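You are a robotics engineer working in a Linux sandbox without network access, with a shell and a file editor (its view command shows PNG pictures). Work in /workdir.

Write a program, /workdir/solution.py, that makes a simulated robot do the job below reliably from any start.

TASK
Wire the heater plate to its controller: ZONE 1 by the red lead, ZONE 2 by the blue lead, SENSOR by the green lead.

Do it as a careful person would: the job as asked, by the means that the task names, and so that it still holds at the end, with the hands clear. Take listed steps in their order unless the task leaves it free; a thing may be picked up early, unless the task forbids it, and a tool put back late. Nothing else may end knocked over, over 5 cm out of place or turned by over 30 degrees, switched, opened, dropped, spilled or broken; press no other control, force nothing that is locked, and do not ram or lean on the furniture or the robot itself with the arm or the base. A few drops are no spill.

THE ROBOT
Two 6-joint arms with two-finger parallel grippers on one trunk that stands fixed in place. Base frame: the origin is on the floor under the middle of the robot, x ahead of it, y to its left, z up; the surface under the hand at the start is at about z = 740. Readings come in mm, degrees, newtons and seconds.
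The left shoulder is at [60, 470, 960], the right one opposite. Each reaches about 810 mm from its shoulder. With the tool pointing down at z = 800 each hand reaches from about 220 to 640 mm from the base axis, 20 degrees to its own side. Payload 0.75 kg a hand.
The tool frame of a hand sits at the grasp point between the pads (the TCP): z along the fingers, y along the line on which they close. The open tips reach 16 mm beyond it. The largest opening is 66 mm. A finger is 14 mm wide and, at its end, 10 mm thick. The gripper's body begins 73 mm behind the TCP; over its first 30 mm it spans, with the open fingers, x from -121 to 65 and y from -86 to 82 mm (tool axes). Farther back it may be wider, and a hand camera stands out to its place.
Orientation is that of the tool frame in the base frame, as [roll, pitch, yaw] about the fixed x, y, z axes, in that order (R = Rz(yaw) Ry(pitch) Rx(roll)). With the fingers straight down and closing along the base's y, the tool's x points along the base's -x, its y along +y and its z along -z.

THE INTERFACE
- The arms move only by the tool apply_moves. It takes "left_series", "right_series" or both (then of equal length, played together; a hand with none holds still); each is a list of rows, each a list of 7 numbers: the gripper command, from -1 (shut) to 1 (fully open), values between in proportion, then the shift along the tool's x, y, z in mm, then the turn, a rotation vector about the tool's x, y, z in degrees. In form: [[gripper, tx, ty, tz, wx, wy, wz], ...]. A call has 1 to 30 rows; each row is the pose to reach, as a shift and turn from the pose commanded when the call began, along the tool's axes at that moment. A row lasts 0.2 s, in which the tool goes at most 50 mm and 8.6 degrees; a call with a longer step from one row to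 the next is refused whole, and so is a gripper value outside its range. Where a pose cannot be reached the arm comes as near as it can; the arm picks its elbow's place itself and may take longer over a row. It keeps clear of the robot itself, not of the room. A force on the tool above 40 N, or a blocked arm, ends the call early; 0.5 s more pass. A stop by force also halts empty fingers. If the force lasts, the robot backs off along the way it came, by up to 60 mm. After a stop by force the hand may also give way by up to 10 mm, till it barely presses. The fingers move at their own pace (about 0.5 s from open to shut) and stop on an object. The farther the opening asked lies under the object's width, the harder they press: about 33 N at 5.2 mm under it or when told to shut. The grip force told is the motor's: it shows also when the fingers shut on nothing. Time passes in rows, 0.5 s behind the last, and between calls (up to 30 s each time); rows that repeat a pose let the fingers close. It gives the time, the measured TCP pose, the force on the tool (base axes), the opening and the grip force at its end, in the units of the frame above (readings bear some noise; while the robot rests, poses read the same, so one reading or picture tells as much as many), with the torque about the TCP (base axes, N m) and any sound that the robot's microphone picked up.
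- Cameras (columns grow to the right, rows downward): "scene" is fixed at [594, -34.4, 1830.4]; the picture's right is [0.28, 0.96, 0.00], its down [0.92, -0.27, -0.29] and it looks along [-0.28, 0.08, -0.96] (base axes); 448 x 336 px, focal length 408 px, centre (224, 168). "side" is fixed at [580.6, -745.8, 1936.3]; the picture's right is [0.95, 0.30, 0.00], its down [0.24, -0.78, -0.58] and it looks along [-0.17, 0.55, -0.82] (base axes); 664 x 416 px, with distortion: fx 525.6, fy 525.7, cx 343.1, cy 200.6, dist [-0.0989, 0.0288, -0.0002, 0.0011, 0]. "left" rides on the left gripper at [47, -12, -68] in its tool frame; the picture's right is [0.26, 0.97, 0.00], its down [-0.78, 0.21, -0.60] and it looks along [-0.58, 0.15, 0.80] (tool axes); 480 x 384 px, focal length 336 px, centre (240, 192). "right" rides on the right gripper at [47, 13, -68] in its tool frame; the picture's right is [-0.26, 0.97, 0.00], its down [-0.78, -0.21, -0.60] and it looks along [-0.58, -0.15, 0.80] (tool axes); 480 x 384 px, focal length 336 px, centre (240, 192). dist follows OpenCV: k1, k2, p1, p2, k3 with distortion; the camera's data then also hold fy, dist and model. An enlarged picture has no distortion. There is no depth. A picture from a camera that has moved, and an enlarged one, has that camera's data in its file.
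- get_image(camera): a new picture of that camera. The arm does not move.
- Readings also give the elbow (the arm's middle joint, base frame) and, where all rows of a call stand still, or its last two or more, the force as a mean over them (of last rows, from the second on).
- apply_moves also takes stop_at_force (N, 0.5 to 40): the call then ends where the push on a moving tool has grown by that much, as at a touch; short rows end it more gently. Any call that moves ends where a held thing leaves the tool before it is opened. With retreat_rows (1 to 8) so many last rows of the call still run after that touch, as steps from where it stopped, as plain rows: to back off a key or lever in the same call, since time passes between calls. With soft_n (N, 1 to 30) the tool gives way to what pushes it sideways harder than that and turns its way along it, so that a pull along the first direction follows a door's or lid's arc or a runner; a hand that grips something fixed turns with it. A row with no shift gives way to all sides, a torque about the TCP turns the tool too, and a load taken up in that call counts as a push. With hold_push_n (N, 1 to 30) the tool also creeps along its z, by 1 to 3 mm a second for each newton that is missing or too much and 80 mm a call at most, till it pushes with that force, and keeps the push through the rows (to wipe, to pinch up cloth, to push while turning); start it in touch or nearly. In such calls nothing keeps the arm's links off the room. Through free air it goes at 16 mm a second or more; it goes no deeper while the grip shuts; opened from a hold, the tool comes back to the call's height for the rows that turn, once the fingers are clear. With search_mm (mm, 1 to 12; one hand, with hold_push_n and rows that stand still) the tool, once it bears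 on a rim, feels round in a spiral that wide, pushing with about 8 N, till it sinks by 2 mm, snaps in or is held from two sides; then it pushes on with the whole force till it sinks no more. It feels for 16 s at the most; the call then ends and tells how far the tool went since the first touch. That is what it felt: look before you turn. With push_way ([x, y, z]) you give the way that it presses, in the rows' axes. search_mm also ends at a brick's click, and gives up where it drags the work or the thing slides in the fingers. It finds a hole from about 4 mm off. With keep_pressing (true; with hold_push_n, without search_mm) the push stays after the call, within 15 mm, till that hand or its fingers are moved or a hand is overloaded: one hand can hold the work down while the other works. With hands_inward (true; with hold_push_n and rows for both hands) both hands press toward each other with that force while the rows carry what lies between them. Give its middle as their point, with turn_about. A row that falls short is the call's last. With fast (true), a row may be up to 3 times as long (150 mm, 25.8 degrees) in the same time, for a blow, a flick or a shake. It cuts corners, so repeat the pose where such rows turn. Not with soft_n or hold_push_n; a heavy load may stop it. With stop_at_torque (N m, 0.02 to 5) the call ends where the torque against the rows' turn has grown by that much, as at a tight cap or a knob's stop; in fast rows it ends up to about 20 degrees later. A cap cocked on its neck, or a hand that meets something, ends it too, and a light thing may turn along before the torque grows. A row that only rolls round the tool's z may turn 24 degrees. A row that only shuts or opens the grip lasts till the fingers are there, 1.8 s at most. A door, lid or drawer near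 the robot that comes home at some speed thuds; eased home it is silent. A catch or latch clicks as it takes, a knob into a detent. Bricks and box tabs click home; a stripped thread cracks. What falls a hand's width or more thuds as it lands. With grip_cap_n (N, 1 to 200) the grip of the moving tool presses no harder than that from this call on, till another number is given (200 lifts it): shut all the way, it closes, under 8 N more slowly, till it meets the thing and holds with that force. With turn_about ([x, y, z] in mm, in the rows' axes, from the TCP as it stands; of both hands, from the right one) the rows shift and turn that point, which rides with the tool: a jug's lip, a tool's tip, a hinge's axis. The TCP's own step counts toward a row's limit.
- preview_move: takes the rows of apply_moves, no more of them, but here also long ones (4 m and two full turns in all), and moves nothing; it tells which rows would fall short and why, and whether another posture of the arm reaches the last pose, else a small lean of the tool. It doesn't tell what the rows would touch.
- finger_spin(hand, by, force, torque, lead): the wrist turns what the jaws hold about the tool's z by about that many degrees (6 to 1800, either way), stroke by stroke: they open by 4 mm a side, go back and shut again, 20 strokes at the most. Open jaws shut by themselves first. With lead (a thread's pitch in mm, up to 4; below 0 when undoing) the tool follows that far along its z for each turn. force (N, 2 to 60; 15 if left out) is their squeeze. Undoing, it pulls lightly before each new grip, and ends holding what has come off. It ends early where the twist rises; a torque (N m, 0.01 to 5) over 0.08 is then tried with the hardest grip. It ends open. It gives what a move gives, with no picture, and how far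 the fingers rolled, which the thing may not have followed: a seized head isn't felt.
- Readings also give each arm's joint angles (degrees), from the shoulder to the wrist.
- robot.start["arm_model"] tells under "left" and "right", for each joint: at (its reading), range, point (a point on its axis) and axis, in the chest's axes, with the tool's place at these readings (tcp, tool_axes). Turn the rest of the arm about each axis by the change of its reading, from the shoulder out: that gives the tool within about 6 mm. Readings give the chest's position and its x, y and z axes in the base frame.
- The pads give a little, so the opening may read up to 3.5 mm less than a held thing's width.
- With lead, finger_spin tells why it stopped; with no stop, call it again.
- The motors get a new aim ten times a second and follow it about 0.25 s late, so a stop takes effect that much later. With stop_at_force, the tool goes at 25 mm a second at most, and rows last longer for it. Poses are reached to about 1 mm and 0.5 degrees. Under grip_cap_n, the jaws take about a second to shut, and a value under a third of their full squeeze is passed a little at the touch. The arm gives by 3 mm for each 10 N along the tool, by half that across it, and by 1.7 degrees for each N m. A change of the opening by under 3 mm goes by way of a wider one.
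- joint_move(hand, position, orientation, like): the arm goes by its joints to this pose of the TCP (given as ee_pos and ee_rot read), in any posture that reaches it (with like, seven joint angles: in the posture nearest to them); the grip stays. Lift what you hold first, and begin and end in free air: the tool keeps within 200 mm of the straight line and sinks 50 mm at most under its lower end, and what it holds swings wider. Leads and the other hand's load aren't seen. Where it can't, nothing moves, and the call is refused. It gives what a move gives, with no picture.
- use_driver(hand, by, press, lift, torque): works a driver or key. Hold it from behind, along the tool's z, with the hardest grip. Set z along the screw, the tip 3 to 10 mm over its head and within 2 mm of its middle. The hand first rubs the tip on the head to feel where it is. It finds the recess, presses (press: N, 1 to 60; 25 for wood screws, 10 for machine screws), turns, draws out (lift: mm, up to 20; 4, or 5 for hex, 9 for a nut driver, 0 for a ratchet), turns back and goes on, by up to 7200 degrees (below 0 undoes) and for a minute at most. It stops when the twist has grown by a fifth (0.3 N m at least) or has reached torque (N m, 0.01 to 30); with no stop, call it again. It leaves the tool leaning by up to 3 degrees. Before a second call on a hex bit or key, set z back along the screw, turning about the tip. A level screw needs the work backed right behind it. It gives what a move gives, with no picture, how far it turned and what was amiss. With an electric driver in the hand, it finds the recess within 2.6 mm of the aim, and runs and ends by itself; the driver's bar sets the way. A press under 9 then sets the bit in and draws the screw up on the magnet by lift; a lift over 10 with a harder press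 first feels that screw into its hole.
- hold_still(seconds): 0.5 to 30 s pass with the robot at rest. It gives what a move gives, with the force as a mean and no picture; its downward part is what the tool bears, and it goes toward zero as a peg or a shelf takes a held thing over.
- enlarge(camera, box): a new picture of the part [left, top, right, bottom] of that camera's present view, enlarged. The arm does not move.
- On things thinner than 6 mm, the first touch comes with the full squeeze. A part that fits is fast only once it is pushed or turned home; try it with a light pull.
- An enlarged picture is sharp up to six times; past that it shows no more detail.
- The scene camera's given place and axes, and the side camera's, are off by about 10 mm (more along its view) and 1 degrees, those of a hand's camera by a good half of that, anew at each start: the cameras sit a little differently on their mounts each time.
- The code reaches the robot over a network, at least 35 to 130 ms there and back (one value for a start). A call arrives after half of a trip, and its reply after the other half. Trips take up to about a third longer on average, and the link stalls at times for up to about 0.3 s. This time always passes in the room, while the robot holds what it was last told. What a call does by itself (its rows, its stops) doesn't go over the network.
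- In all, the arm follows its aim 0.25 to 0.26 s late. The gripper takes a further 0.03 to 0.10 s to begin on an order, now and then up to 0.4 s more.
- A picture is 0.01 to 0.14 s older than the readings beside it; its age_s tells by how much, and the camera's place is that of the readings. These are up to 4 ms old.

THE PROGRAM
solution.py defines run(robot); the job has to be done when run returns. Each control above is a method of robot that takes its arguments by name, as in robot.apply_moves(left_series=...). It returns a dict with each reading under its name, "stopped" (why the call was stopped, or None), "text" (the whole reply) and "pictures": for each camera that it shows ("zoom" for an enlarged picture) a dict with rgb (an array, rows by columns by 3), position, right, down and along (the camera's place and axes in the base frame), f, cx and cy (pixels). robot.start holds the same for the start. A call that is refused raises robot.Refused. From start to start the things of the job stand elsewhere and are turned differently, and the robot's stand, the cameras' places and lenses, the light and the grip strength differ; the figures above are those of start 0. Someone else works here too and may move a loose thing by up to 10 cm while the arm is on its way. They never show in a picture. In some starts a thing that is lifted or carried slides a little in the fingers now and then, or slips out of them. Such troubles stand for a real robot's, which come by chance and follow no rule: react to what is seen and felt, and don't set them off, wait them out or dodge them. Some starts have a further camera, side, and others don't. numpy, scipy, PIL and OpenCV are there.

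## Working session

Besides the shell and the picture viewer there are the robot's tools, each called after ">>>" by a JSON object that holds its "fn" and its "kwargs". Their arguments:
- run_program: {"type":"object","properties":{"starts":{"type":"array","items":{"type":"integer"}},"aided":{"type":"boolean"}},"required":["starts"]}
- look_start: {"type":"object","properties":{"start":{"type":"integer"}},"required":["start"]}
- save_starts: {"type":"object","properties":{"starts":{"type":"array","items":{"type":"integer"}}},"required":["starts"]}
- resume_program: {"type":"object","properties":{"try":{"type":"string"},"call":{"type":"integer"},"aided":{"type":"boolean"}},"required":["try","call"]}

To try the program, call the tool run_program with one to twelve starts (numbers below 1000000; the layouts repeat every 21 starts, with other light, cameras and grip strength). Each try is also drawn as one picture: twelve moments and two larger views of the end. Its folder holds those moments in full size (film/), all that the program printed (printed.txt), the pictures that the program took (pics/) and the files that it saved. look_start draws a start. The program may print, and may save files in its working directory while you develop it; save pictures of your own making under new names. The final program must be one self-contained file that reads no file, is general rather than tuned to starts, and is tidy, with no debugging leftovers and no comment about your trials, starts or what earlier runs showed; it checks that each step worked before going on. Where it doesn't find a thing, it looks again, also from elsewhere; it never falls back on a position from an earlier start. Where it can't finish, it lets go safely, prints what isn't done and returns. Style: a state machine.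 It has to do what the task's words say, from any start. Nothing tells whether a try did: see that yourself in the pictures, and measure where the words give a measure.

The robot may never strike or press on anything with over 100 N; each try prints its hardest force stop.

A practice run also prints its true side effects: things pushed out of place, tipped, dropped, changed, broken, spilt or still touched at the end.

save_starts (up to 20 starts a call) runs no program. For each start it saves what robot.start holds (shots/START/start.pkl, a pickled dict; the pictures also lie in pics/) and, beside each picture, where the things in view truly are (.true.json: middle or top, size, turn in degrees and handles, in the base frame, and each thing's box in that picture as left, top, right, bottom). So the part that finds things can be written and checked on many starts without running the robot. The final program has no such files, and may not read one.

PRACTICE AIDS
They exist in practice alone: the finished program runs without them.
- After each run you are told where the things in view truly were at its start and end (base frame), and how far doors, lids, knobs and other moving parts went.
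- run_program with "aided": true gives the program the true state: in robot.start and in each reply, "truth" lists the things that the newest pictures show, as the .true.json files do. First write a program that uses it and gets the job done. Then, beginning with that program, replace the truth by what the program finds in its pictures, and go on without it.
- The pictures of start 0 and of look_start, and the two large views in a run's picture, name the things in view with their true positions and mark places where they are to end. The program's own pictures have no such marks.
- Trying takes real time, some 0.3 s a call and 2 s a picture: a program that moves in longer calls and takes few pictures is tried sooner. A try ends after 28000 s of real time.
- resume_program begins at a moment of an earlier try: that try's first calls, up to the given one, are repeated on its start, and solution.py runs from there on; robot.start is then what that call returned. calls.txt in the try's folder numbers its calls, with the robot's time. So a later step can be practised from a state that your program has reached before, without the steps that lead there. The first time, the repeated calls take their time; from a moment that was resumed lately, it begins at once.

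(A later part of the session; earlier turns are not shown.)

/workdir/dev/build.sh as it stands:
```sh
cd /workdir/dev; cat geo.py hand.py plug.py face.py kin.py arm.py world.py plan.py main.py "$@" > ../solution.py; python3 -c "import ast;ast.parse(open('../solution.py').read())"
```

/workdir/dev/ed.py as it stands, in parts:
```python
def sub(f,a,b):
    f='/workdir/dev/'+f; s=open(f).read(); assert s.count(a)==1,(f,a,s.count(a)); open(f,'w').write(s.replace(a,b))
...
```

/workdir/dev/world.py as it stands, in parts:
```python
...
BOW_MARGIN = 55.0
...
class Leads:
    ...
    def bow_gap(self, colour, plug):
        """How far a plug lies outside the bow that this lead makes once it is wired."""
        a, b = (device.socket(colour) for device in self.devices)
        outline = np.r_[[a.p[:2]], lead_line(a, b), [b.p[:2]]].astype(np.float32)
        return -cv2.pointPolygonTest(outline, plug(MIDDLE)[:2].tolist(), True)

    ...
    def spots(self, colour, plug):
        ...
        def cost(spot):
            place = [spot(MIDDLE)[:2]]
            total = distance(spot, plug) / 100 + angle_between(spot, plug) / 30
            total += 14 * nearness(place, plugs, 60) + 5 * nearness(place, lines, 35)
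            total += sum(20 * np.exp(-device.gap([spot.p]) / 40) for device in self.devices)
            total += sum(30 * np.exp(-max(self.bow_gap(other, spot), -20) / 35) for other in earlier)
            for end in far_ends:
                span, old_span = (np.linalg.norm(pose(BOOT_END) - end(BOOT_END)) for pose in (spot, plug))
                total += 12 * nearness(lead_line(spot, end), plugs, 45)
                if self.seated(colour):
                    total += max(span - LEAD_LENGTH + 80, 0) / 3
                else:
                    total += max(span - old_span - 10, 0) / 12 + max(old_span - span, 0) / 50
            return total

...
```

```bash
cd /workdir/dev; cat dbg.py an.py t23.py lg.sh pics.py ed.py
```

```text
# ---- debugging (not part of the final program)
import pickle, functools, traceback, time
np.set_printoptions(precision=1, suppress=True, linewidth=250)
LOG = []; OUT = open('log.txt', 'w'); CUR = {}
def say(*a): print(*a, file=OUT); OUT.flush()
def hook(owner, name):
    def deco(f):
        old = owner[name] if isinstance(owner, dict) else getattr(owner, name)
        new = functools.wraps(old)(lambda *a, **k: f(old, *a, **k))
        if isinstance(owner, dict): owner[name] = new
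        else: setattr(owner, name, new)
    return deco
def P(p): return None if p is None else (p.R.copy(), p.p.copy())
def truth(name, near):
    c = sorted([t for t in CUR.get('truth') or [] if t['name'] == name], key=lambda t: np.linalg.norm(np.array(t['centre']) - near))
    return 'T%s y%d t%d' % (np.array(c[0]['centre']), c[0]['yaw'] + 90, c[0]['tilt'] - 90) if c else ''
def desc(p): return '%s y%.1f t%.1f' % (p((-16, 0, 0)), p.yaw, np.degrees(np.arcsin(p.R[2, 0])))
for n in [n for n in vars(Wiring) if n in 'calibrate read_faces locate survey choose search plan hover descend grip set_down carry align push release verify recover inspect finish clear'.split()]:
    @hook(Wiring, n)
    def _(old, w, n=n):
        CUR['w'] = w; CUR['state'] = n; j = w.job
        say('%s %.0fs call %d' % (n.upper(), w.link.reading['time_s'], CUR.get('calls', 0)), *((j.colour, j.device.name, 'ASIDE' * j.aside) if j and n in ('plan', 'search', 'recover') else ()),
            *((j.arm.name, j.grasp.angles, j.spot and (j.spot.p[:2], round(j.spot.yaw))) if n == 'hover' else ()), *((j.crossing,) if n == 'descend' and j.crossing else ()), *((j.roll, 'D%.0f' % j.arm.chain.stretch(j.arm.tool), j.arm.joints) if n == 'align' else ()))
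        CUR.setdefault('states', collections.Counter())[n] += 1
        if CUR.get('pic', 0) > 220 and n != 'finish': say('CAP'); print('CAP'); return w.finish
        try: return old(w)
        except Exception as e: say('  !!', type(e).__name__, str(e)[:200]); raise
@hook(Link, 'play')
def _(old, link, hand, rows, **k):
    CUR['calls'] = CUR.get('calls', 0) + 1
    r = old(link, hand, rows, **k); R = link.reading; CUR['truth'] = R.get('truth')
    if len(rows) == 1 and CUR['state'] == 'grip' and not any(rows[0][1:]): say('  width', R[hand + '_grip_width'])
    if R.get('heard') or r: say('  heard', R.get('heard'), (r or '')[:90])
    return r
@hook(Arm, 'command')
def _(old, arm, aims, **k):
    q0 = arm.joints
    try: return old(arm, aims, **k)
    finally:
        R = arm.link.reading; w = CUR['w']
        LOG.append(('move', arm.name, dict(state=CUR['state'], q0=q0, aims=np.array(aims), q=arm.joints, F=R[arm.name + '_wrist_force'], t=R['time_s'], stopped=R['stopped'], ee=R[arm.name + '_ee_pos'])))
        if CUR['state'] == 'push': say('   off', w.job.offset(), 'F', np.array(R[arm.name + '_wrist_force']) @ w.job.socket.R, arm.opening, truth(w.job.colour + ' plug', w.job.socket.p))
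@hook(Arm, 'picture')
def _(old, arm):
    CUR['calls'] = CUR.get('calls', 0) + 1
    reply = arm.link.robot.get_image(camera=arm.name); p = reply['pictures'][arm.name]; CUR['truth'] = reply.get('truth'); w = CUR['w']; j = w.job
    CUR['pic'] = CUR.get('pic', -1) + 1
    LOG.append(('pic', arm.name, dict(n=CUR['pic'], state=CUR['state'], picture=p, truth=CUR['truth'], tool=P(arm.tool), read=P(arm.read), mount=P(arm.mount), opening=arm.opening, q=arm.joints,
        faces=[P(d.pose) for d in w.devices], colour=j and j.colour, plug=j and P(j.plug), held=j and P(j.held), device=j and w.devices.index(j.device))))
    return p
@hook(Wiring, 'see_plug')
def _(old, w, *a):
    r = old(w, *a); j = w.job
    say('  #%d plug' % CUR['pic'], r, desc(j.plug), 'miss', j.plug.R.T @ (j.arm.tool.p - j.grasp.at(j.plug).p), truth(j.colour + ' plug', j.plug.p)); return r
@hook(globals(), 'fit_plug')
def _(old, *a, **k):
    r = old(*a, **k); CUR['q'] = r[1]; return r
@hook(Wiring, 'see_held')
def _(old, w, *a):
    r = old(w, *a); j = w.job; d = j.grasp.hold @ j.held
    say('  #%d held' % CUR['pic'], r, j.arm.opening, d.p, turn_of(d.R), 'q%.2f' % CUR['q'], truth(j.colour + ' plug', j.arm.tool.p)); return r
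@hook(globals(), 'track_plug')
def _(old, *a):
    r = old(*a); CUR['tp'] = r; return r
@hook(Wiring, 'see_socket')
def _(old, w, view, device, colour):
    r = old(w, view, device, colour); say('  #%d socket' % CUR['pic'], colour, colour in device.seated, CUR['tp'] and device.socket(colour).inv()(CUR['tp'].p), 'q%.2f' % CUR['q'], truth(colour + ' plug', device.socket(colour).p)); return r
@hook(globals(), 'fit_face')
def _(old, *a, **k):
    r = old(*a, **k); CUR['face'] = r[2:]; return r
@hook(Belief, 'observe')
def _(old, b, arm, device, *a):
    r = old(b, arm, device, *a); j = CUR['w'].job
    say('  #%d face' % CUR['pic'], r, '%d/%d' % CUR['face'], device.pose.p, '%.1f' % device.pose.yaw, 'err', arm.error.p, turn_of(arm.error.R), *(('off', j.offset()) if CUR['state'] == 'align' else ())); return r
@hook(globals(), 'calibrate_mount')
def _(old, *a):
    r = old(*a); say('  mount', r[0].p, turn_of(r[0].R @ a[1].R.T), round(r[1], 2)); return r
@hook(Wiring, 'note_plugs')
def _(old, w, *a):
    r = old(w, *a); say('  #%d loose' % CUR['pic'], {c[0]: [(int(p.p[0]), int(p.p[1]), int(p.yaw)) for p in v] for c, v in r.items() if v}); return r
@hook(globals(), 'run')
def _(old, robot):
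    try: old(robot)
    except Exception: say(traceback.format_exc()); raise
    finally:
        pickle.dump(LOG, open('log.pkl', 'wb')); s = CUR['states']
        print('pics', CUR['pic'], {k: s[k] for k in ('search', 'hover', 'grip', 'set_down', 'push', 'recover', 'clear', 'inspect') if s[k]})
"""anomalies of runs: an.py 017"""
import sys,glob,re
for f in sorted(glob.glob(f'/workdir/runs/{sys.argv[1]}*/log.txt')):
    out=[];job='';last=None
    L=[re.sub(r' +',' ',l.rstrip()).replace('[ ','[').replace('heater plate','H').replace('controller','C') for l in open(f)]
    pic=0;st='';prev=''
    for l in L:
        m=re.match(r' #(\d+)',l)
        if m: pic=int(m.group(1))
        if re.match('[A-Z_]+ ',l): prev,st=st,l.split()[0]
        if l.startswith('PLAN'):
            j=' '.join(l.split()[4:])
            if j!=job: job=j; out.append(f'\n  [{j} #{pic+1}]')
        if l.startswith(('SEARCH','SET_DOWN','RECOVER','CAP','Traceback')): out.append(f'{st}@{pic}')
        elif l.startswith('DESCEND') and '(' in l: out.append('wedge@%d'%pic)
        elif l.startswith('PUSH'): out.append('push')
        elif l.startswith('HOVER'): out.append('h('+' '.join(l.split()[4:9]).replace('[','').replace(']','').replace('left','L').replace('right','R')+')')
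        elif l.startswith('CHOOSE') and prev=='LOCATE': out.append('NOTLOCATED@%d'%pic)
        elif ' False' in l and 'face' not in l: out.append(f'{l.split()[1]}?{st.lower()}@{pic}')
        elif l.startswith(' heard'):
            if 'thud' in l: out.append('THUD')
            if 'stopped' in l or 'left the' in l: out.append(('F40' if 'force' in l else 'SLIP' if 'held' in l or 'left the' in l else 'STOP:'+l[:90])+':'+st.lower())
            if 'snap' in l: out.append('snap')
        elif l.startswith(' width') and not 15<float(l.split()[1])<20: out.append('W'+l.split()[1])
    print(f.split('/')[-2],' '.join(out))
from tl import *
import time
for f in ('arm','world','plan'): exec(compile(open(f'{f}.py').read(),f,'exec'))
lay=pickle.load(open('lay.pkl','rb'))
class RB: pass
COL={'red':(255,60,60),'blue':(60,120,255),'green':(40,200,60)}
ims=[];LB=[]
extra={12:('blue','right'),20:('blue','right'),0:('green','right')}
for s,l in lay.items():
    r=RB(); r.start=pickle.load(open(f'/workdir/shots/{s}/start.pkl','rb')); r.start['arm_model']=MODEL0; link=Link(r)
    arms=[Arm(link,'left'),Arm(link,'right')]
    C=Device('c',None,(150,200,130)); H=Device('h',None,(220,230,84)); D=[C,H]
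    C.pose=level(*l['heat controller'][:2]); H.pose=level(*l['heater plate'][:2])
    C.sockets=dict(zip(('red','blue','green'),SOCKETS)); H.sockets=dict(zip(('blue','green','red'),SOCKETS))
    L=Leads(D); pl={k:level(*v) for k,v in l['plugs'].items()}
    for (c,h),p in pl.items(): L.remember(c,p)
    im=np.full((270,450,3),40,np.uint8); px=lambda p:(int((560-p[1])*0.45),int((760-p[0])*0.45))
    for d,w,dd in ((C,100,150),(H,110,220)): cv2.polylines(im,[np.array([px(d.pose(p)) for p in ((0,w,0),(dd,w,0),(dd,-w,0),(0,-w,0))])],True,(200,200,200))
    o=f'{s} '; t=time.time(); todo=[(extra[s][0],pl[extra[s]])] if s in extra else []
    n=0
    for k in range(4):
        todo=todo or L.under_bow('red')
        if not todo: break
        c,p=todo[0]; todo=[]; n+=1
        d=min(D,key=lambda d: distance(d.pose,p.moved((0,4*p.yaw,0))))
        ch=plan_relay(arms,plug_in_options(arms,D,d.socket(c)),D,p,[],28,lambda:L.spots(c,p))
        if not ch: o+=' NONE'; break
        cv2.line(im,px(p((8,0,0))),px(p((-40,0,0))),COL[c],2); cv2.arrowedLine(im,px(p.p),px(ch[2].p),(255,255,0),1)
        L.forget(c,p); L.remember(c,ch[2]); o+=f' {c} {d.name} {ch[0].name} {ch[1].angles} {ch[2].p[:2]} gap {L.bow_gap("red",ch[2]):.0f};'
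    print(o,[(c,int(L.bow_gap('blue',p))) for c,p in L.under_bow('blue')],'%.1fs'%(time.time()-t))
    for c in LEADS:
        if c!='green': cv2.polylines(im,[np.array([px(p) for p in lead_line(C.socket(c),H.socket(c))])],False,COL[c],1)
        for e in L.loose[c]: cv2.line(im,px(e((8,0,0))),px(e((-40,0,0))),COL[c],7)
        cv2.polylines(im,[np.array([px(p) for p in lead_line(*L.loose[c])])],False,COL[c],2)
    if n: ims.append(im); LB.append(s)
mont(ims,4,'v.png',LB)
#!/bin/sh
# compact view of a log: lg.sh run [from-pattern]
cat /workdir/runs/$1*/log.txt | grep -v -E "^(CHOOSE|RELEASE|VERIFY)" | sed -E 's/ +/ /g; s/\[ /[/g; s/ err .*(off)/ \1/; s/ err .*$//; s/heater plate/H/; s/controller/C/; s/ True//' | cut -c1-150
import sys; from tl import *
L=loadlog(sys.argv[1]); pics={d['n']:(h,d) for k,h,d in L if k=='pic'}
want=[]
for a in sys.argv[3:]:
    if '-' in a: lo,hi=a.split('-'); want+=range(int(lo),int(hi)+1)
    else: want.append(int(a))
want=[n for n in want if n in pics]
mont([(255*(pics[n][1]['picture']['rgb']/255.)**0.8).astype(np.uint8) for n in want],int(sys.argv[2]),'/workdir/dev/v.png',['%d %s %s'%(n,pics[n][0],pics[n][1]['state']) for n in want])
def sub(f,a,b):
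    f='/workdir/dev/'+f; s=open(f).read(); assert s.count(a)==1,(f,a,s.count(a)); open(f,'w').write(s.replace(a,b))
def between(f,a,b,new):
    f='/workdir/dev/'+f; s=open(f).read(); i=s.index(a); j=s.index(b,i) if b else len(s); open(f,'w').write(s[:i]+new+s[j:])
```

```bash
cd /workdir/dev; python3 t23.py 2>&1 | tail -25
```

```text
0  green h right [22  0  0  0] [ 320. -330.] gap 235; green c left [ 28   0 -12   0] [320. 240.] gap 73; [] 3.0s
1  [] 0.0s
2  [] 0.0s
3  blue c left [ 28   0 -12   0] [320. 210.] gap 93; [] 1.2s
4  blue h right [28 16  0  0] [ 350. -180.] gap 113; [] 1.1s
5  blue c left [28  0  0  0] [320. 300.] gap 67; [] 1.2s
6  blue c left [ 28 -16   0   0] [320. 300.] gap 130; [] 1.2s
7  [] 0.0s
8  blue h right [22  0  0  0] [ 320. -210.] gap 69; [] 1.2s
9  [] 0.0s
10  blue h right [22  0  0  0] [ 380. -240.] gap 97; [] 1.4s
11  [] 0.0s
12  blue h right [28 16  0  0] [380. -90.] gap 116; [] 0.9s
13  [] 0.0s
14  [] 0.0s
15  blue c left [22  0  0  0] [320. 180.] gap 106; [] 1.1s
16  blue c left [ 34 -16   0   0] [320.  90.] gap 98; [] 2.0s
17  blue c left [28  0  0  0] [320. 180.] gap 53; blue c left [16  0  0  0] [350. 240.] gap 53; blue c left [22  0  0  0] [320. 180.] gap 53; blue c left [16  0  0  0] [350. 240.] gap 53; [] 5.1s
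18  blue c left [22  0  0  0] [380. 180.] gap 79; [] 1.2s
19  [] 0.0s
20  blue h right [28  0  0  0] [ 380. -330.] gap 187; blue c left [ 28 -16   0   0] [410. 270.] gap 72; [] 2.3s
```

```bash
cd /workdir/dev; python3 - <<'E'
from ed import *
sub('world.py','''            total += sum(30 * np.exp(-max(self.bow_gap(other, spot), -20) / 35) for other in earlier)
''','''            for gap in (max(self.bow_gap(other, spot), -20) for other in earlier):
                total += 30 * np.exp(-gap / 35) + 6 * (gap < BOW_MARGIN + 10)
''')
E
python3 t23.py 2>&1 | tail -25; sh build.sh dbg.py
```

```text
0  green h right [22  0  0  0] [ 320. -330.] gap 235; green c left [ 28   0 -12   0] [320. 240.] gap 73; [] 3.1s
1  [] 0.0s
2  [] 0.0s
3  blue c left [ 28   0 -12   0] [320. 210.] gap 93; [] 1.2s
4  blue h right [28 16  0  0] [ 350. -180.] gap 113; [] 1.1s
5  blue c left [28  0  0  0] [320. 300.] gap 67; [] 1.2s
6  blue c left [ 28 -16   0   0] [320. 300.] gap 130; [] 1.3s
7  [] 0.0s
8  blue h right [22  0  0  0] [ 320. -210.] gap 69; [] 1.2s
9  [] 0.0s
10  blue h right [22  0  0  0] [ 380. -240.] gap 97; [] 1.3s
11  [] 0.0s
12  blue h right [28 16  0  0] [380. -90.] gap 116; [] 1.0s
13  [] 0.0s
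14  [] 0.0s
15  blue c left [22  0  0  0] [320. 180.] gap 106; [] 1.2s
16  blue c left [ 34 -16   0   0] [320.  90.] gap 98; [] 2.1s
17  blue c left [28  0  0  0] [320. 210.] gap 72; [] 1.3s
18  blue c left [22  0  0  0] [380. 180.] gap 79; [] 1.2s
19  [] 0.0s
20  blue h right [28  0  0  0] [ 380. -330.] gap 187; blue c left [ 28 -16   0   0] [410. 270.] gap 72; [] 2.3s
```

View /workdir/dev/v.png

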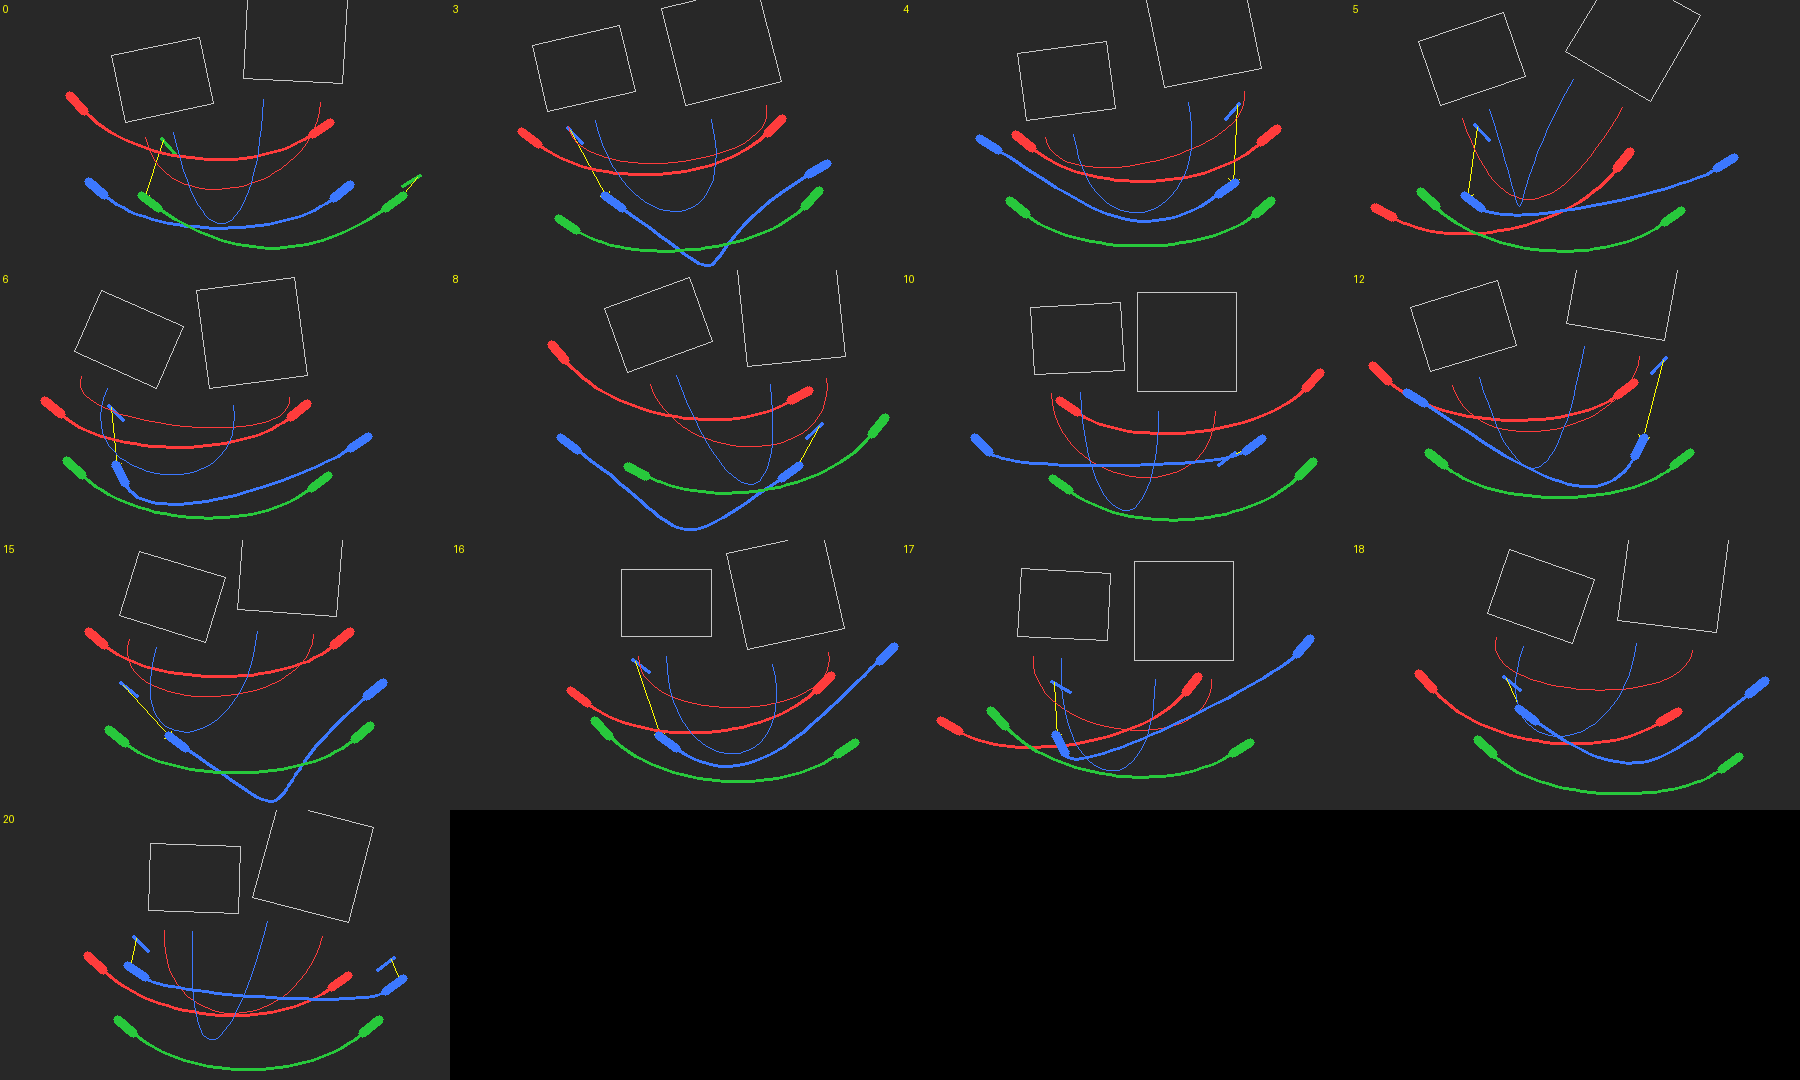

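>>> {"fn": "run_program", "kwargs": {"starts": [4,17,8,9,10,11,13,14,15,19], "aided": true}}

```text
start 4: the program ran to its end; ended at 644 s after 485 calls; force stops 1, the hardest at 40 N; side effects: none; picture: runs/018_start4/film.png
truly, at the start (base frame, mm): red lead middle [412.0, 12.0, 744.0]; red plug middle [446.0, 285.0, 750.0], turned -39.0 degrees; red plug middle [458.0, -260.0, 749.0], turned -139.0 degrees; blue lead middle [437.0, 86.0, 744.0]; blue plug middle [439.0, 362.0, 749.0], turned -32.0 degrees; blue plug middle [513.0, -179.0, 749.0], turned -132.0 degrees; green lead middle [260.0, 25.0, 744.0]; green plug middle [299.0, 298.0, 749.0], turned -40.0 degrees; green plug middle [299.0, -248.0, 749.0], turned -140.0 degrees; heat controller middle [580.0, 190.0, 805.0], turned -82.0 degrees
truly, at the end (base frame, mm): red lead middle [447.0, 5.0, 761.0]; red plug middle [480.0, 240.0, 785.0], turned -82.0 degrees; red plug middle [582.0, -197.0, 785.0], turned -80.0 degrees; blue lead middle [419.0, 1.0, 758.0]; blue plug middle [489.0, 179.0, 785.0], turned -83.0 degrees; blue plug middle [559.0, -77.0, 785.0], turned -79.0 degrees; green lead middle [398.0, -40.0, 761.0]; green plug middle [496.0, 117.0, 784.0], turned -83.0 degrees; green plug middle [570.0, -137.0, 784.0], turned -78.0 degrees; heat controller middle [579.0, 191.0, 805.0], turned -82.0 degrees
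pics 161 {'search': 1, 'hover': 15, 'grip': 11, 'set_down': 2, 'push': 9, 'recover': 3, 'inspect': 2}

start 17: the program ran to its end; ended at 642 s after 474 calls; force stops 1, the hardest at 57 N; side effects: none; picture: runs/018_start17/film.png
truly, at the start (base frame, mm): red lead middle [354.0, 174.0, 744.0]; red plug middle [346.0, 449.0, 749.0], turned -30.0 degrees; red plug middle [439.0, -89.0, 749.0], turned -130.0 degrees; blue lead middle [434.0, -75.0, 747.0]; blue plug middle [434.0, 202.0, 749.0], turned -31.0 degrees; blue plug middle [523.0, -336.0, 749.0], turned -131.0 degrees; green lead middle [292.0, 77.0, 744.0]; green plug middle [364.0, 343.0, 750.0], turned -47.0 degrees; green plug middle [298.0, -198.0, 749.0], turned -147.0 degrees; heater plate middle [603.0, -70.0, 781.0], turned -90.0 degrees; heat controller middle [616.0, 195.0, 805.0], turned -93.0 degrees
truly, at the end (base frame, mm): red lead middle [399.0, 74.0, 758.0]; red plug middle [528.0, 261.0, 785.0], turned -93.0 degrees; red plug middle [477.0, -131.0, 785.0], turned -89.0 degrees; blue lead middle [356.0, 106.0, 764.0]; blue plug middle [525.0, 199.0, 785.0], turned -92.0 degrees; blue plug middle [476.0, -7.0, 785.0], turned -89.0 degrees; green lead middle [356.0, 49.0, 764.0]; green plug middle [522.0, 137.0, 785.0], turned -93.0 degrees; green plug middle [477.0, -69.0, 784.0], turned -90.0 degrees; heat controller middle [616.0, 195.0, 805.0], turned -93.0 degrees
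pics 155 {'hover': 15, 'grip': 14, 'set_down': 5, 'push': 6, 'recover': 5, 'inspect': 1}

start 8: the program ran to its end; ended at 575 s after 424 calls; force stops 0; side effects: none; picture: runs/018_start8/film.png
truly, at the start (base frame, mm): red lead middle [490.0, 57.0, 744.0]; red plug middle [577.0, 319.0, 749.0], turned -50.0 degrees; red plug middle [481.0, -218.0, 749.0], turned -150.0 degrees; blue lead middle [344.0, 20.0, 744.0]; blue plug middle [373.0, 295.0, 749.0], turned -36.0 degrees; blue plug middle [402.0, -250.0, 749.0], turned -136.0 degrees; green lead middle [319.0, -134.0, 744.0]; green plug middle [313.0, 144.0, 749.0], turned -27.0 degrees; green plug middle [413.0, -392.0, 749.0], turned -129.0 degrees; heater plate middle [666.0, -199.0, 781.0], turned -84.0 degrees; heat controller middle [638.0, 97.0, 805.0], turned -70.0 degrees
truly, at the end (base frame, mm): red lead middle [429.0, -94.0, 759.0]; red plug middle [531.0, 124.0, 785.0], turned -70.0 degrees; red plug middle [547.0, -273.0, 785.0], turned -84.0 degrees; blue lead middle [399.0, -58.0, 764.0]; blue plug middle [552.0, 65.0, 785.0], turned -71.0 degrees; blue plug middle [534.0, -150.0, 785.0], turned -84.0 degrees; green lead middle [414.0, -118.0, 769.0]; green plug middle [574.0, 7.0, 785.0], turned -70.0 degrees; green plug middle [541.0, -212.0, 785.0], turned -84.0 degrees
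pics 142 {'hover': 11, 'grip': 11, 'set_down': 2, 'push': 7, 'recover': 3, 'inspect': 1}

start 9: the program ran to its end; ended at 1143 s after 691 calls; force stops 16, the hardest at 58 N; side effects: none; picture: runs/018_start9/film.png
truly, at the start (base frame, mm): red lead middle [449.0, -63.0, 745.0]; red plug middle [452.0, 217.0, 749.0], turned -31.0 degrees; red plug middle [533.0, -321.0, 749.0], turned -131.0 degrees; blue lead middle [337.0, -50.0, 744.0]; blue plug middle [377.0, 223.0, 749.0], turned -40.0 degrees; blue plug middle [377.0, -323.0, 749.0], turned -140.0 degrees; green lead middle [234.0, -28.0, 744.0]; green plug middle [267.0, 245.0, 749.0], turned -39.0 degrees; green plug middle [279.0, -300.0, 749.0], turned -139.0 degrees; heat controller middle [585.0, 116.0, 805.0], turned -80.0 degrees; heater plate middle [578.0, -148.0, 781.0], turned -92.0 degrees
truly, at the end (base frame, mm): red lead middle [348.0, -34.0, 764.0]; red plug middle [485.0, 161.0, 785.0], turned -80.0 degrees; red plug middle [449.0, -205.0, 785.0], turned -92.0 degrees; blue lead middle [328.0, 7.0, 763.0]; blue plug middle [495.0, 100.0, 785.0], turned -80.0 degrees; blue plug middle [454.0, -82.0, 785.0], turned -92.0 degrees; green lead middle [320.0, -142.0, 759.0]; green plug middle [506.0, 38.0, 784.0], turned -80.0 degrees; green plug middle [323.0, -378.0, 749.0], turned -125.0 degrees; heater plate middle [578.0, -148.0, 781.0], turned -92.0 degrees; heat controller middle [585.0, 116.0, 805.0], turned -80.0 degrees
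CAP
Not done: the green lead isn't in SENSOR of the heater plate.
pics 221 {'search': 2, 'hover': 27, 'grip': 13, 'set_down': 3, 'push': 5, 'recover': 19}

start 10: the program ran to its end; ended at 405 s after 294 calls; force stops 0; side effects: none; picture: runs/018_start10/film.png
truly, at the start (base frame, mm): red lead middle [446.0, -90.0, 744.0]; red plug middle [456.0, 185.0, 749.0], turned -34.0 degrees; red plug middle [514.0, -358.0, 749.0], turned -134.0 degrees; blue lead middle [316.0, 108.0, 744.0]; blue plug middle [372.0, 378.0, 749.0], turned -44.0 degrees; blue plug middle [339.0, -166.0, 749.0], turned -143.0 degrees; green lead middle [261.0, -73.0, 744.0]; green plug middle [283.0, 202.0, 749.0], turned -36.0 degrees; green plug middle [317.0, -342.0, 749.0], turned -136.0 degrees; heater plate middle [599.0, -77.0, 781.0], turned -90.0 degrees; heat controller middle [607.0, 166.0, 805.0], turned -87.0 degrees
truly, at the end (base frame, mm): red lead middle [372.0, 43.0, 760.0]; red plug middle [512.0, 222.0, 785.0], turned -86.0 degrees; red plug middle [472.0, -138.0, 785.0], turned -90.0 degrees; blue lead middle [347.0, 79.0, 764.0]; blue plug middle [516.0, 160.0, 785.0], turned -86.0 degrees; blue plug middle [473.0, -15.0, 785.0], turned -90.0 degrees; green lead middle [349.0, 14.0, 766.0]; green plug middle [519.0, 99.0, 785.0], turned -86.0 degrees; green plug middle [472.0, -77.0, 785.0], turned -90.0 degrees; heat controller middle [607.0, 166.0, 805.0], turned -87.0 degrees
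pics 95 {'search': 1, 'hover': 7, 'grip': 7, 'set_down': 1, 'push': 6, 'inspect': 1}

start 11: the program ran to its end; ended at 412 s after 347 calls; force stops 4, the hardest at 40 N; side effects: none; picture: runs/018_start11/film.png
truly, at the start (base frame, mm): red lead middle [439.0, 131.0, 743.0]; red plug middle [464.0, 403.0, 749.0], turned -42.0 degrees; red plug middle [446.0, -143.0, 749.0], turned -142.0 degrees; blue lead middle [387.0, 50.0, 744.0]; blue plug middle [427.0, 323.0, 750.0], turned -40.0 degrees; blue plug middle [427.0, -223.0, 749.0], turned -140.0 degrees; green lead middle [305.0, 96.0, 744.0]; green plug middle [346.0, 368.0, 749.0], turned -40.0 degrees; green plug middle [342.0, -177.0, 749.0], turned -140.0 degrees; heat controller middle [626.0, 238.0, 805.0], turned -83.0 degrees
truly, at the end (base frame, mm): red lead middle [483.0, 54.0, 763.0]; red plug middle [527.0, 289.0, 785.0], turned -83.0 degrees; red plug middle [621.0, -148.0, 785.0], turned -93.0 degrees; blue lead middle [445.0, 75.0, 763.0]; blue plug middle [535.0, 227.0, 785.0], turned -83.0 degrees; blue plug middle [627.0, -24.0, 785.0], turned -92.0 degrees; green lead middle [445.0, 17.0, 763.0]; green plug middle [542.0, 166.0, 785.0], turned -83.0 degrees; green plug middle [624.0, -86.0, 785.0], turned -93.0 degrees; heat controller middle [626.0, 238.0, 805.0], turned -83.0 degrees
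pics 109 {'hover': 7, 'grip': 7, 'push': 13, 'inspect': 1}

start 13: the program ran to its end; ended at 364 s after 268 calls; force stops 0; side effects: none; picture: runs/018_start13/film.png
truly, at the start (base frame, mm): red lead middle [367.0, 154.0, 744.0]; red plug middle [430.0, 422.0, 749.0], turned -45.0 degrees; red plug middle [382.0, -121.0, 749.0], turned -145.0 degrees; blue lead middle [262.0, 184.0, 744.0]; blue plug middle [287.0, 458.0, 749.0], turned -37.0 degrees; blue plug middle [315.0, -87.0, 749.0], turned -137.0 degrees; green lead middle [248.0, 108.0, 744.0]; green plug middle [294.0, 379.0, 750.0], turned -42.0 degrees; green plug middle [281.0, -166.0, 749.0], turned -141.0 degrees; heater plate middle [658.0, -62.0, 781.0], turned -64.0 degrees; heat controller middle [615.0, 216.0, 805.0], turned -87.0 degrees
truly, at the end (base frame, mm): red lead middle [476.0, 35.0, 769.0]; red plug middle [520.0, 272.0, 785.0], turned -84.0 degrees; red plug middle [570.0, -173.0, 785.0], turned -66.0 degrees; blue lead middle [397.0, 35.0, 762.0]; blue plug middle [524.0, 212.0, 785.0], turned -87.0 degrees; blue plug middle [517.0, -62.0, 785.0], turned -63.0 degrees; green lead middle [402.0, -5.0, 764.0]; green plug middle [526.0, 149.0, 785.0], turned -87.0 degrees; green plug middle [545.0, -118.0, 785.0], turned -64.0 degrees; heat controller middle [615.0, 216.0, 805.0], turned -87.0 degrees
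pics 85 {'hover': 7, 'grip': 7, 'set_down': 1, 'push': 6, 'inspect': 1}

start 14: the program ran to its end; ended at 433 s after 325 calls; force stops 1, the hardest at 40 N; side effects: none; picture: runs/018_start14/film.png
truly, at the start (base frame, mm): red lead middle [366.0, 174.0, 746.0]; red plug middle [337.0, 447.0, 749.0], turned -29.0 degrees; red plug middle [442.0, -89.0, 749.0], turned -129.0 degrees; blue lead middle [337.0, 100.0, 744.0]; blue plug middle [377.0, 373.0, 749.0], turned -40.0 degrees; blue plug middle [377.0, -173.0, 749.0], turned -140.0 degrees; green lead middle [248.0, 104.0, 744.0]; green plug middle [307.0, 373.0, 749.0], turned -44.0 degrees; green plug middle [268.0, -171.0, 749.0], turned -144.0 degrees; heater plate middle [701.0, -34.0, 781.0], turned -109.0 degrees; heat controller middle [618.0, 251.0, 805.0], turned -107.0 degrees
truly, at the end (base frame, mm): red lead middle [444.0, 159.0, 763.0]; red plug middle [549.0, 337.0, 785.0], turned -107.0 degrees; red plug middle [562.0, -52.0, 784.0], turned -107.0 degrees; blue lead middle [427.0, 181.0, 763.0]; blue plug middle [531.0, 277.0, 785.0], turned -107.0 degrees; blue plug middle [601.0, 65.0, 785.0], turned -107.0 degrees; green lead middle [408.0, 119.0, 764.0]; green plug middle [513.0, 218.0, 785.0], turned -107.0 degrees; green plug middle [581.0, 6.0, 785.0], turned -108.0 degrees; heat controller middle [618.0, 251.0, 805.0], turned -107.0 degrees
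pics 109 {'search': 2, 'hover': 7, 'grip': 7, 'push': 8, 'recover': 1, 'inspect': 1}

start 15: the program ran to its end; ended at 483 s after 344 calls; force stops 0; side effects: none; picture: runs/018_start15/film.png
truly, at the start (base frame, mm): red lead middle [502.0, 73.0, 744.0]; red plug middle [542.0, 346.0, 749.0], turned -40.0 degrees; red plug middle [541.0, -200.0, 749.0], turned -140.0 degrees; blue lead middle [387.0, 0.0, 744.0]; blue plug middle [427.0, 273.0, 749.0], turned -40.0 degrees; blue plug middle [427.0, -273.0, 749.0], turned -140.0 degrees; green lead middle [289.0, 26.0, 744.0]; green plug middle [323.0, 300.0, 749.0], turned -39.0 degrees; green plug middle [333.0, -246.0, 749.0], turned -139.0 degrees; heat controller middle [634.0, 177.0, 805.0], turned -107.0 degrees; heater plate middle [707.0, -85.0, 781.0], turned -94.0 degrees
truly, at the end (base frame, mm): red lead middle [471.0, 75.0, 760.0]; red plug middle [564.0, 262.0, 785.0], turned -106.0 degrees; red plug middle [577.0, -138.0, 785.0], turned -94.0 degrees; blue lead middle [424.0, 98.0, 763.0]; blue plug middle [547.0, 203.0, 785.0], turned -106.0 degrees; blue plug middle [585.0, -14.0, 785.0], turned -94.0 degrees; green lead middle [415.0, 37.0, 763.0]; green plug middle [529.0, 144.0, 785.0], turned -106.0 degrees; green plug middle [582.0, -76.0, 785.0], turned -94.0 degrees; heat controller middle [634.0, 177.0, 805.0], turned -107.0 degrees
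pics 111 {'hover': 11, 'grip': 9, 'set_down': 3, 'push': 7, 'recover': 1, 'inspect': 1}

start 19: the program ran to its end; ended at 806 s after 528 calls; force stops 0; side effects: none; picture: runs/018_start19/film.png
truly, at the start (base frame, mm): red lead middle [369.0, 151.0, 744.0]; red plug middle [383.0, 426.0, 749.0], turned -35.0 degrees; red plug middle [434.0, -117.0, 749.0], turned -135.0 degrees; blue lead middle [337.0, 50.0, 744.0]; blue plug middle [377.0, 323.0, 749.0], turned -40.0 degrees; blue plug middle [377.0, -223.0, 749.0], turned -140.0 degrees; green lead middle [226.0, 82.0, 744.0]; green plug middle [272.0, 354.0, 749.0], turned -41.0 degrees; green plug middle [259.0, -191.0, 749.0], turned -141.0 degrees; heat controller middle [610.0, 244.0, 805.0], turned -90.0 degrees; heater plate middle [651.0, -97.0, 781.0], turned -107.0 degrees
truly, at the end (base frame, mm): red lead middle [414.0, 102.0, 760.0]; red plug middle [518.0, 305.0, 785.0], turned -89.0 degrees; red plug middle [513.0, -120.0, 785.0], turned -107.0 degrees; blue lead middle [392.0, 121.0, 763.0]; blue plug middle [519.0, 243.0, 785.0], turned -90.0 degrees; blue plug middle [549.0, -1.0, 785.0], turned -106.0 degrees; green lead middle [382.0, 64.0, 764.0]; green plug middle [519.0, 181.0, 785.0], turned -89.0 degrees; green plug middle [530.0, -61.0, 785.0], turned -106.0 degrees; heat controller middle [610.0, 244.0, 805.0], turned -90.0 degrees
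pics 175 {'search': 1, 'hover': 19, 'grip': 11, 'set_down': 3, 'push': 7, 'recover': 6, 'inspect': 1}
```

```bash
cd /workdir/dev; python3 an.py 018
```

```text
018_start10 
  [blue H ASIDE #7] h(R 22 0 0 0) SET_DOWN@12 
  [red H #17] h(R 28 0 0 0) push snap 
  [red C #28] SEARCH@27 h(L 40 0 0 0) push snap 
  [blue H #45] h(R 28 0 0 0) push snap 
  [blue C #58] h(L 28 0 0 0) push snap 
  [green H #73] h(R 22 0 0 0) push snap 
  [green C #84] h(L 22 0 0 0) push snap
018_start11 
  [red C #6] h(L 34 0 0 0) push socket?verify@16 h(L 28 0 0 0) push push push snap 
  [red H #32] h(R 28 0 0 0) push snap 
  [blue H #46] h(R 40 0 0 0) push F40:push push F40:push push push F40:push snap 
  [blue C #69] h(L 28 0 0 0) push snap 
  [green C #84] h(L 28 0 0 0) push snap 
  [green H #95] h(R 28 0 0 0) push F40:push push snap
018_start13 
  [red C #6] h(L 22 0 0 0) push snap 
  [red H #16] h(R 28 0 0 0) push snap 
  [blue C #30] h(L 22 0 12 0) push snap 
  [blue H #40] h(R 22 0 0 0) push snap 
  [green C #54] h(L 28 0 0 0) push snap 
  [green H #66] h(R 28 16 0 180) SET_DOWN@72 h(R 28 0 0 0) push snap
018_start14 
  [red C #7] h(L 22 0 0 0) push snap 
  [red H #18] h(R 28 0 0 0) push snap 
  [blue H #33] 
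  [blue C #33] h(L 22 0 0 0) push snap SEARCH@45 
  [blue H #49] SEARCH@48 h(L 40 0 0 0) push snap 
  [green H #66] h(R 28 0 -12 0) push push push snap 
  [green C #87] h(L 22 0 0 0) F40:grip RECOVER@91 h(L 22 0 0 0) push snap
018_start15 
  [blue C ASIDE #6] h(L 22 0 0 0) SET_DOWN@11 
  [red C #16] h(L 22 16 0 180) SET_DOWN@21 SLIP:set_down RECOVER@21 h(L 28 0 0 180) SET_DOWN@32 h(L 28 0 0 0) push snap 
  [red H #43] h(R 34 0 0 0) push snap 
  [blue H #58] h(R 34 0 0 0) h(R 28 0 0 0) push snap 
  [blue C #70] h(L 28 0 0 0) push push snap 
  [green C #88] h(L 22 0 0 0) push snap 
  [green H #98] h(R 22 0 0 0) h(R 16 0 0 0) push snap
018_start17 
  [blue C ASIDE #6] h(L 22 0 0 0) held?grip@11 RECOVER@11 SLIP:recover RECOVER@11 h(L 28 0 0 0) SET_DOWN@21 
  [red C #26] h(L 22 0 0 0) push snap 
  [red H #36] h(R 28 16 0 0) push snap 
  [green C ASIDE #50] h(L 28 0 -12 0) SET_DOWN@55 
  [blue H #60] h(R 22 0 12 0) push snap 
  [blue C #73] h(L 22 0 0 0) push snap 
  [green H #87] h(R 16 0 0 0) h(R 22 -16 0 0) SET_DOWN@100 h(R 4 0 0 0) SET_DOWN@106 h(R 16 0 -12 0) held?grip@112 RECOVER@112 SLIP:recover RECOVER@112 
  [green C #117] h(L 22 0 0 0) push snap 
  [green H #127] h(R 10 0 0 0) W23.6 F40:grip RECOVER@131 h(R 10 0 0 0) SET_DOWN@141 h(R 22 0 0 0) push snap
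018_start19 
  [blue C ASIDE #7] h(L 22 0 0 0) SET_DOWN@12 
  [red C #17] h(L 22 0 0 0) held?grip@22 RECOVER@22 SLIP:recover RECOVER@22 h(L 22 0 0 0) held?grip@32 RECOVER@32 SLIP:recover RECOVER@32 h(L 22 0 0 0) push snap 
  [red H #49] h(R 28 0 0 0) push snap 
  [blue H #64] h(R 28 0 0 0) push snap 
  [blue C #77] h(L 16 0 0 0) push snap 
  [green C #93] h(L 4 0 12 0) h(L 16 0 12 0) h(L 4 0 0 0) h(L 4 -16 0 0) h(L 22 0 0 180) SET_DOWN@122 h(L 28 0 0 0) h(L 22 0 0 0) plug?descend@130 SLIP:descend RECOVER@130 THUD SLIP:locate RECOVER@130 h(L 22 -16 0 0) h(L 10 0 0 0) plug?hover@135 NOTLOCATED@138 
  [green H #139] h(R 28 16 0 180) SET_DOWN@144 h(R 22 0 0 0) push push snap SEARCH@157 
  [green C #163] h(L 22 0 0 0) push snap
018_start4 
  [blue H ASIDE #6] h(R 28 16 0 0) SET_DOWN@12 
  [blue C ASIDE #17] h(L 28 -16 0 0) wedge@18 SET_DOWN@24 
  [red H #29] h(R 28 0 0 0) push snap 
  [red C #40] h(L 22 0 0 0) push snap 
  [blue H #57] h(R 34 0 0 0) push snap 
  [blue C #67] h(L 34 16 0 180) h(L 34 -16 0 0) plug?hover@69 h(L 45 -16 0 0) plug?hover@71 h(L 34 -16 0 0) wedge@73 plug?descend@76 F40:grip RECOVER@78 h(L 45 -16 0 0) wedge@84 h(L 45 0 0 0) push push snap 
  [green C #109] h(L 22 0 0 0) push snap 
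  [green H #120] h(R 22 0 0 0) held?grip@126 RECOVER@126 SLIP:recover RECOVER@126 h(R 22 0 0 0) push snap socket?inspect@143 socket?inspect@144 socket?inspect@145 SEARCH@145 
  [red C #147] h(L 40 0 0 0) push push snap
018_start8 
  [red C #9] h(L 28 -16 0 0) held?carry@15 RECOVER@15 THUD h(L 28 0 0 0) push snap 
  [red H #30] h(R 22 0 0 0) SLIP:carry RECOVER@35 
  [blue H ASIDE #40] h(R 22 0 0 0) wedge@41 plug?descend@42 plug?descend@43 plug?descend@44 SET_DOWN@47 
  [red H #52] h(R 22 0 0 0) push snap 
  [blue C #67] h(L 34 0 0 0) push snap 
  [blue H #78] h(R 22 0 0 0) push snap 
  [green H #95] h(R 28 0 0 0) push push snap 
  [green C #112] h(L 34 16 0 0) THUD SLIP:carry RECOVER@117 h(L 34 16 0 0) SET_DOWN@127 h(L 34 0 0 0) push snap
018_start9 
  [red H #6] h(R 16 0 12 180) SET_DOWN@13 h(R 22 0 0 0) F40:descend RECOVER@18 h(R 22 -16 0 0) 
  [blue H ASIDE #21] h(R 28 0 0 0) F40:descend RECOVER@25 h(R 22 16 0 0) F40:descend RECOVER@30 h(R 22 0 12 0) F40:descend RECOVER@35 
  [red H #36] h(R 22 0 0 0) wedge@37 F40:descend RECOVER@42 h(R 22 -16 0 0) wedge@44 F40:descend RECOVER@50 h(R 16 16 0 0) wedge@52 F40:descend RECOVER@57 SLIP:recover RECOVER@57 h(R 16 0 12 0) wedge@59 F40:descend RECOVER@65 
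  [red C #66] h(L 40 -16 0 0) push snap SEARCH@75 
  [red H #79] h(R 22 0 0 0) wedge@81 F40:descend RECOVER@85 h(R 22 -16 0 0) F40:descend RECOVER@89 NOTLOCATED@92 SEARCH@92 h(R 22 0 0 0) 
  [blue H ASIDE #100] h(R 28 16 0 0) SET_DOWN@105 
  [red H #110] h(R 16 0 0 0) push snap 
  [blue H #124] h(R 22 0 0 0) push snap 
  [blue C #135] h(L 28 0 0 0) push snap 
  [green C #151] h(L 16 0 12 0) push snap 
  [green H #161] h(R 4 0 0 0) W25.5 F40:grip RECOVER@165 h(R 4 0 0 0) W25.7 F40:grip RECOVER@174 h(R 4 0 0 0) F40:grip RECOVER@183 h(R 4 0 0 0) W25.4 F40:grip RECOVER@192 h(R 28 0 0 180) held?grip@202 RECOVER@202 SLIP:recover RECOVER@202 h(R 28 0 0 180) SET_DOWN@212 h(R 16 0 0 0) F40:descend RECOVER@216 h(R 22 -16 0 0) F40:descend RECOVER@221 RECOVER@221
```

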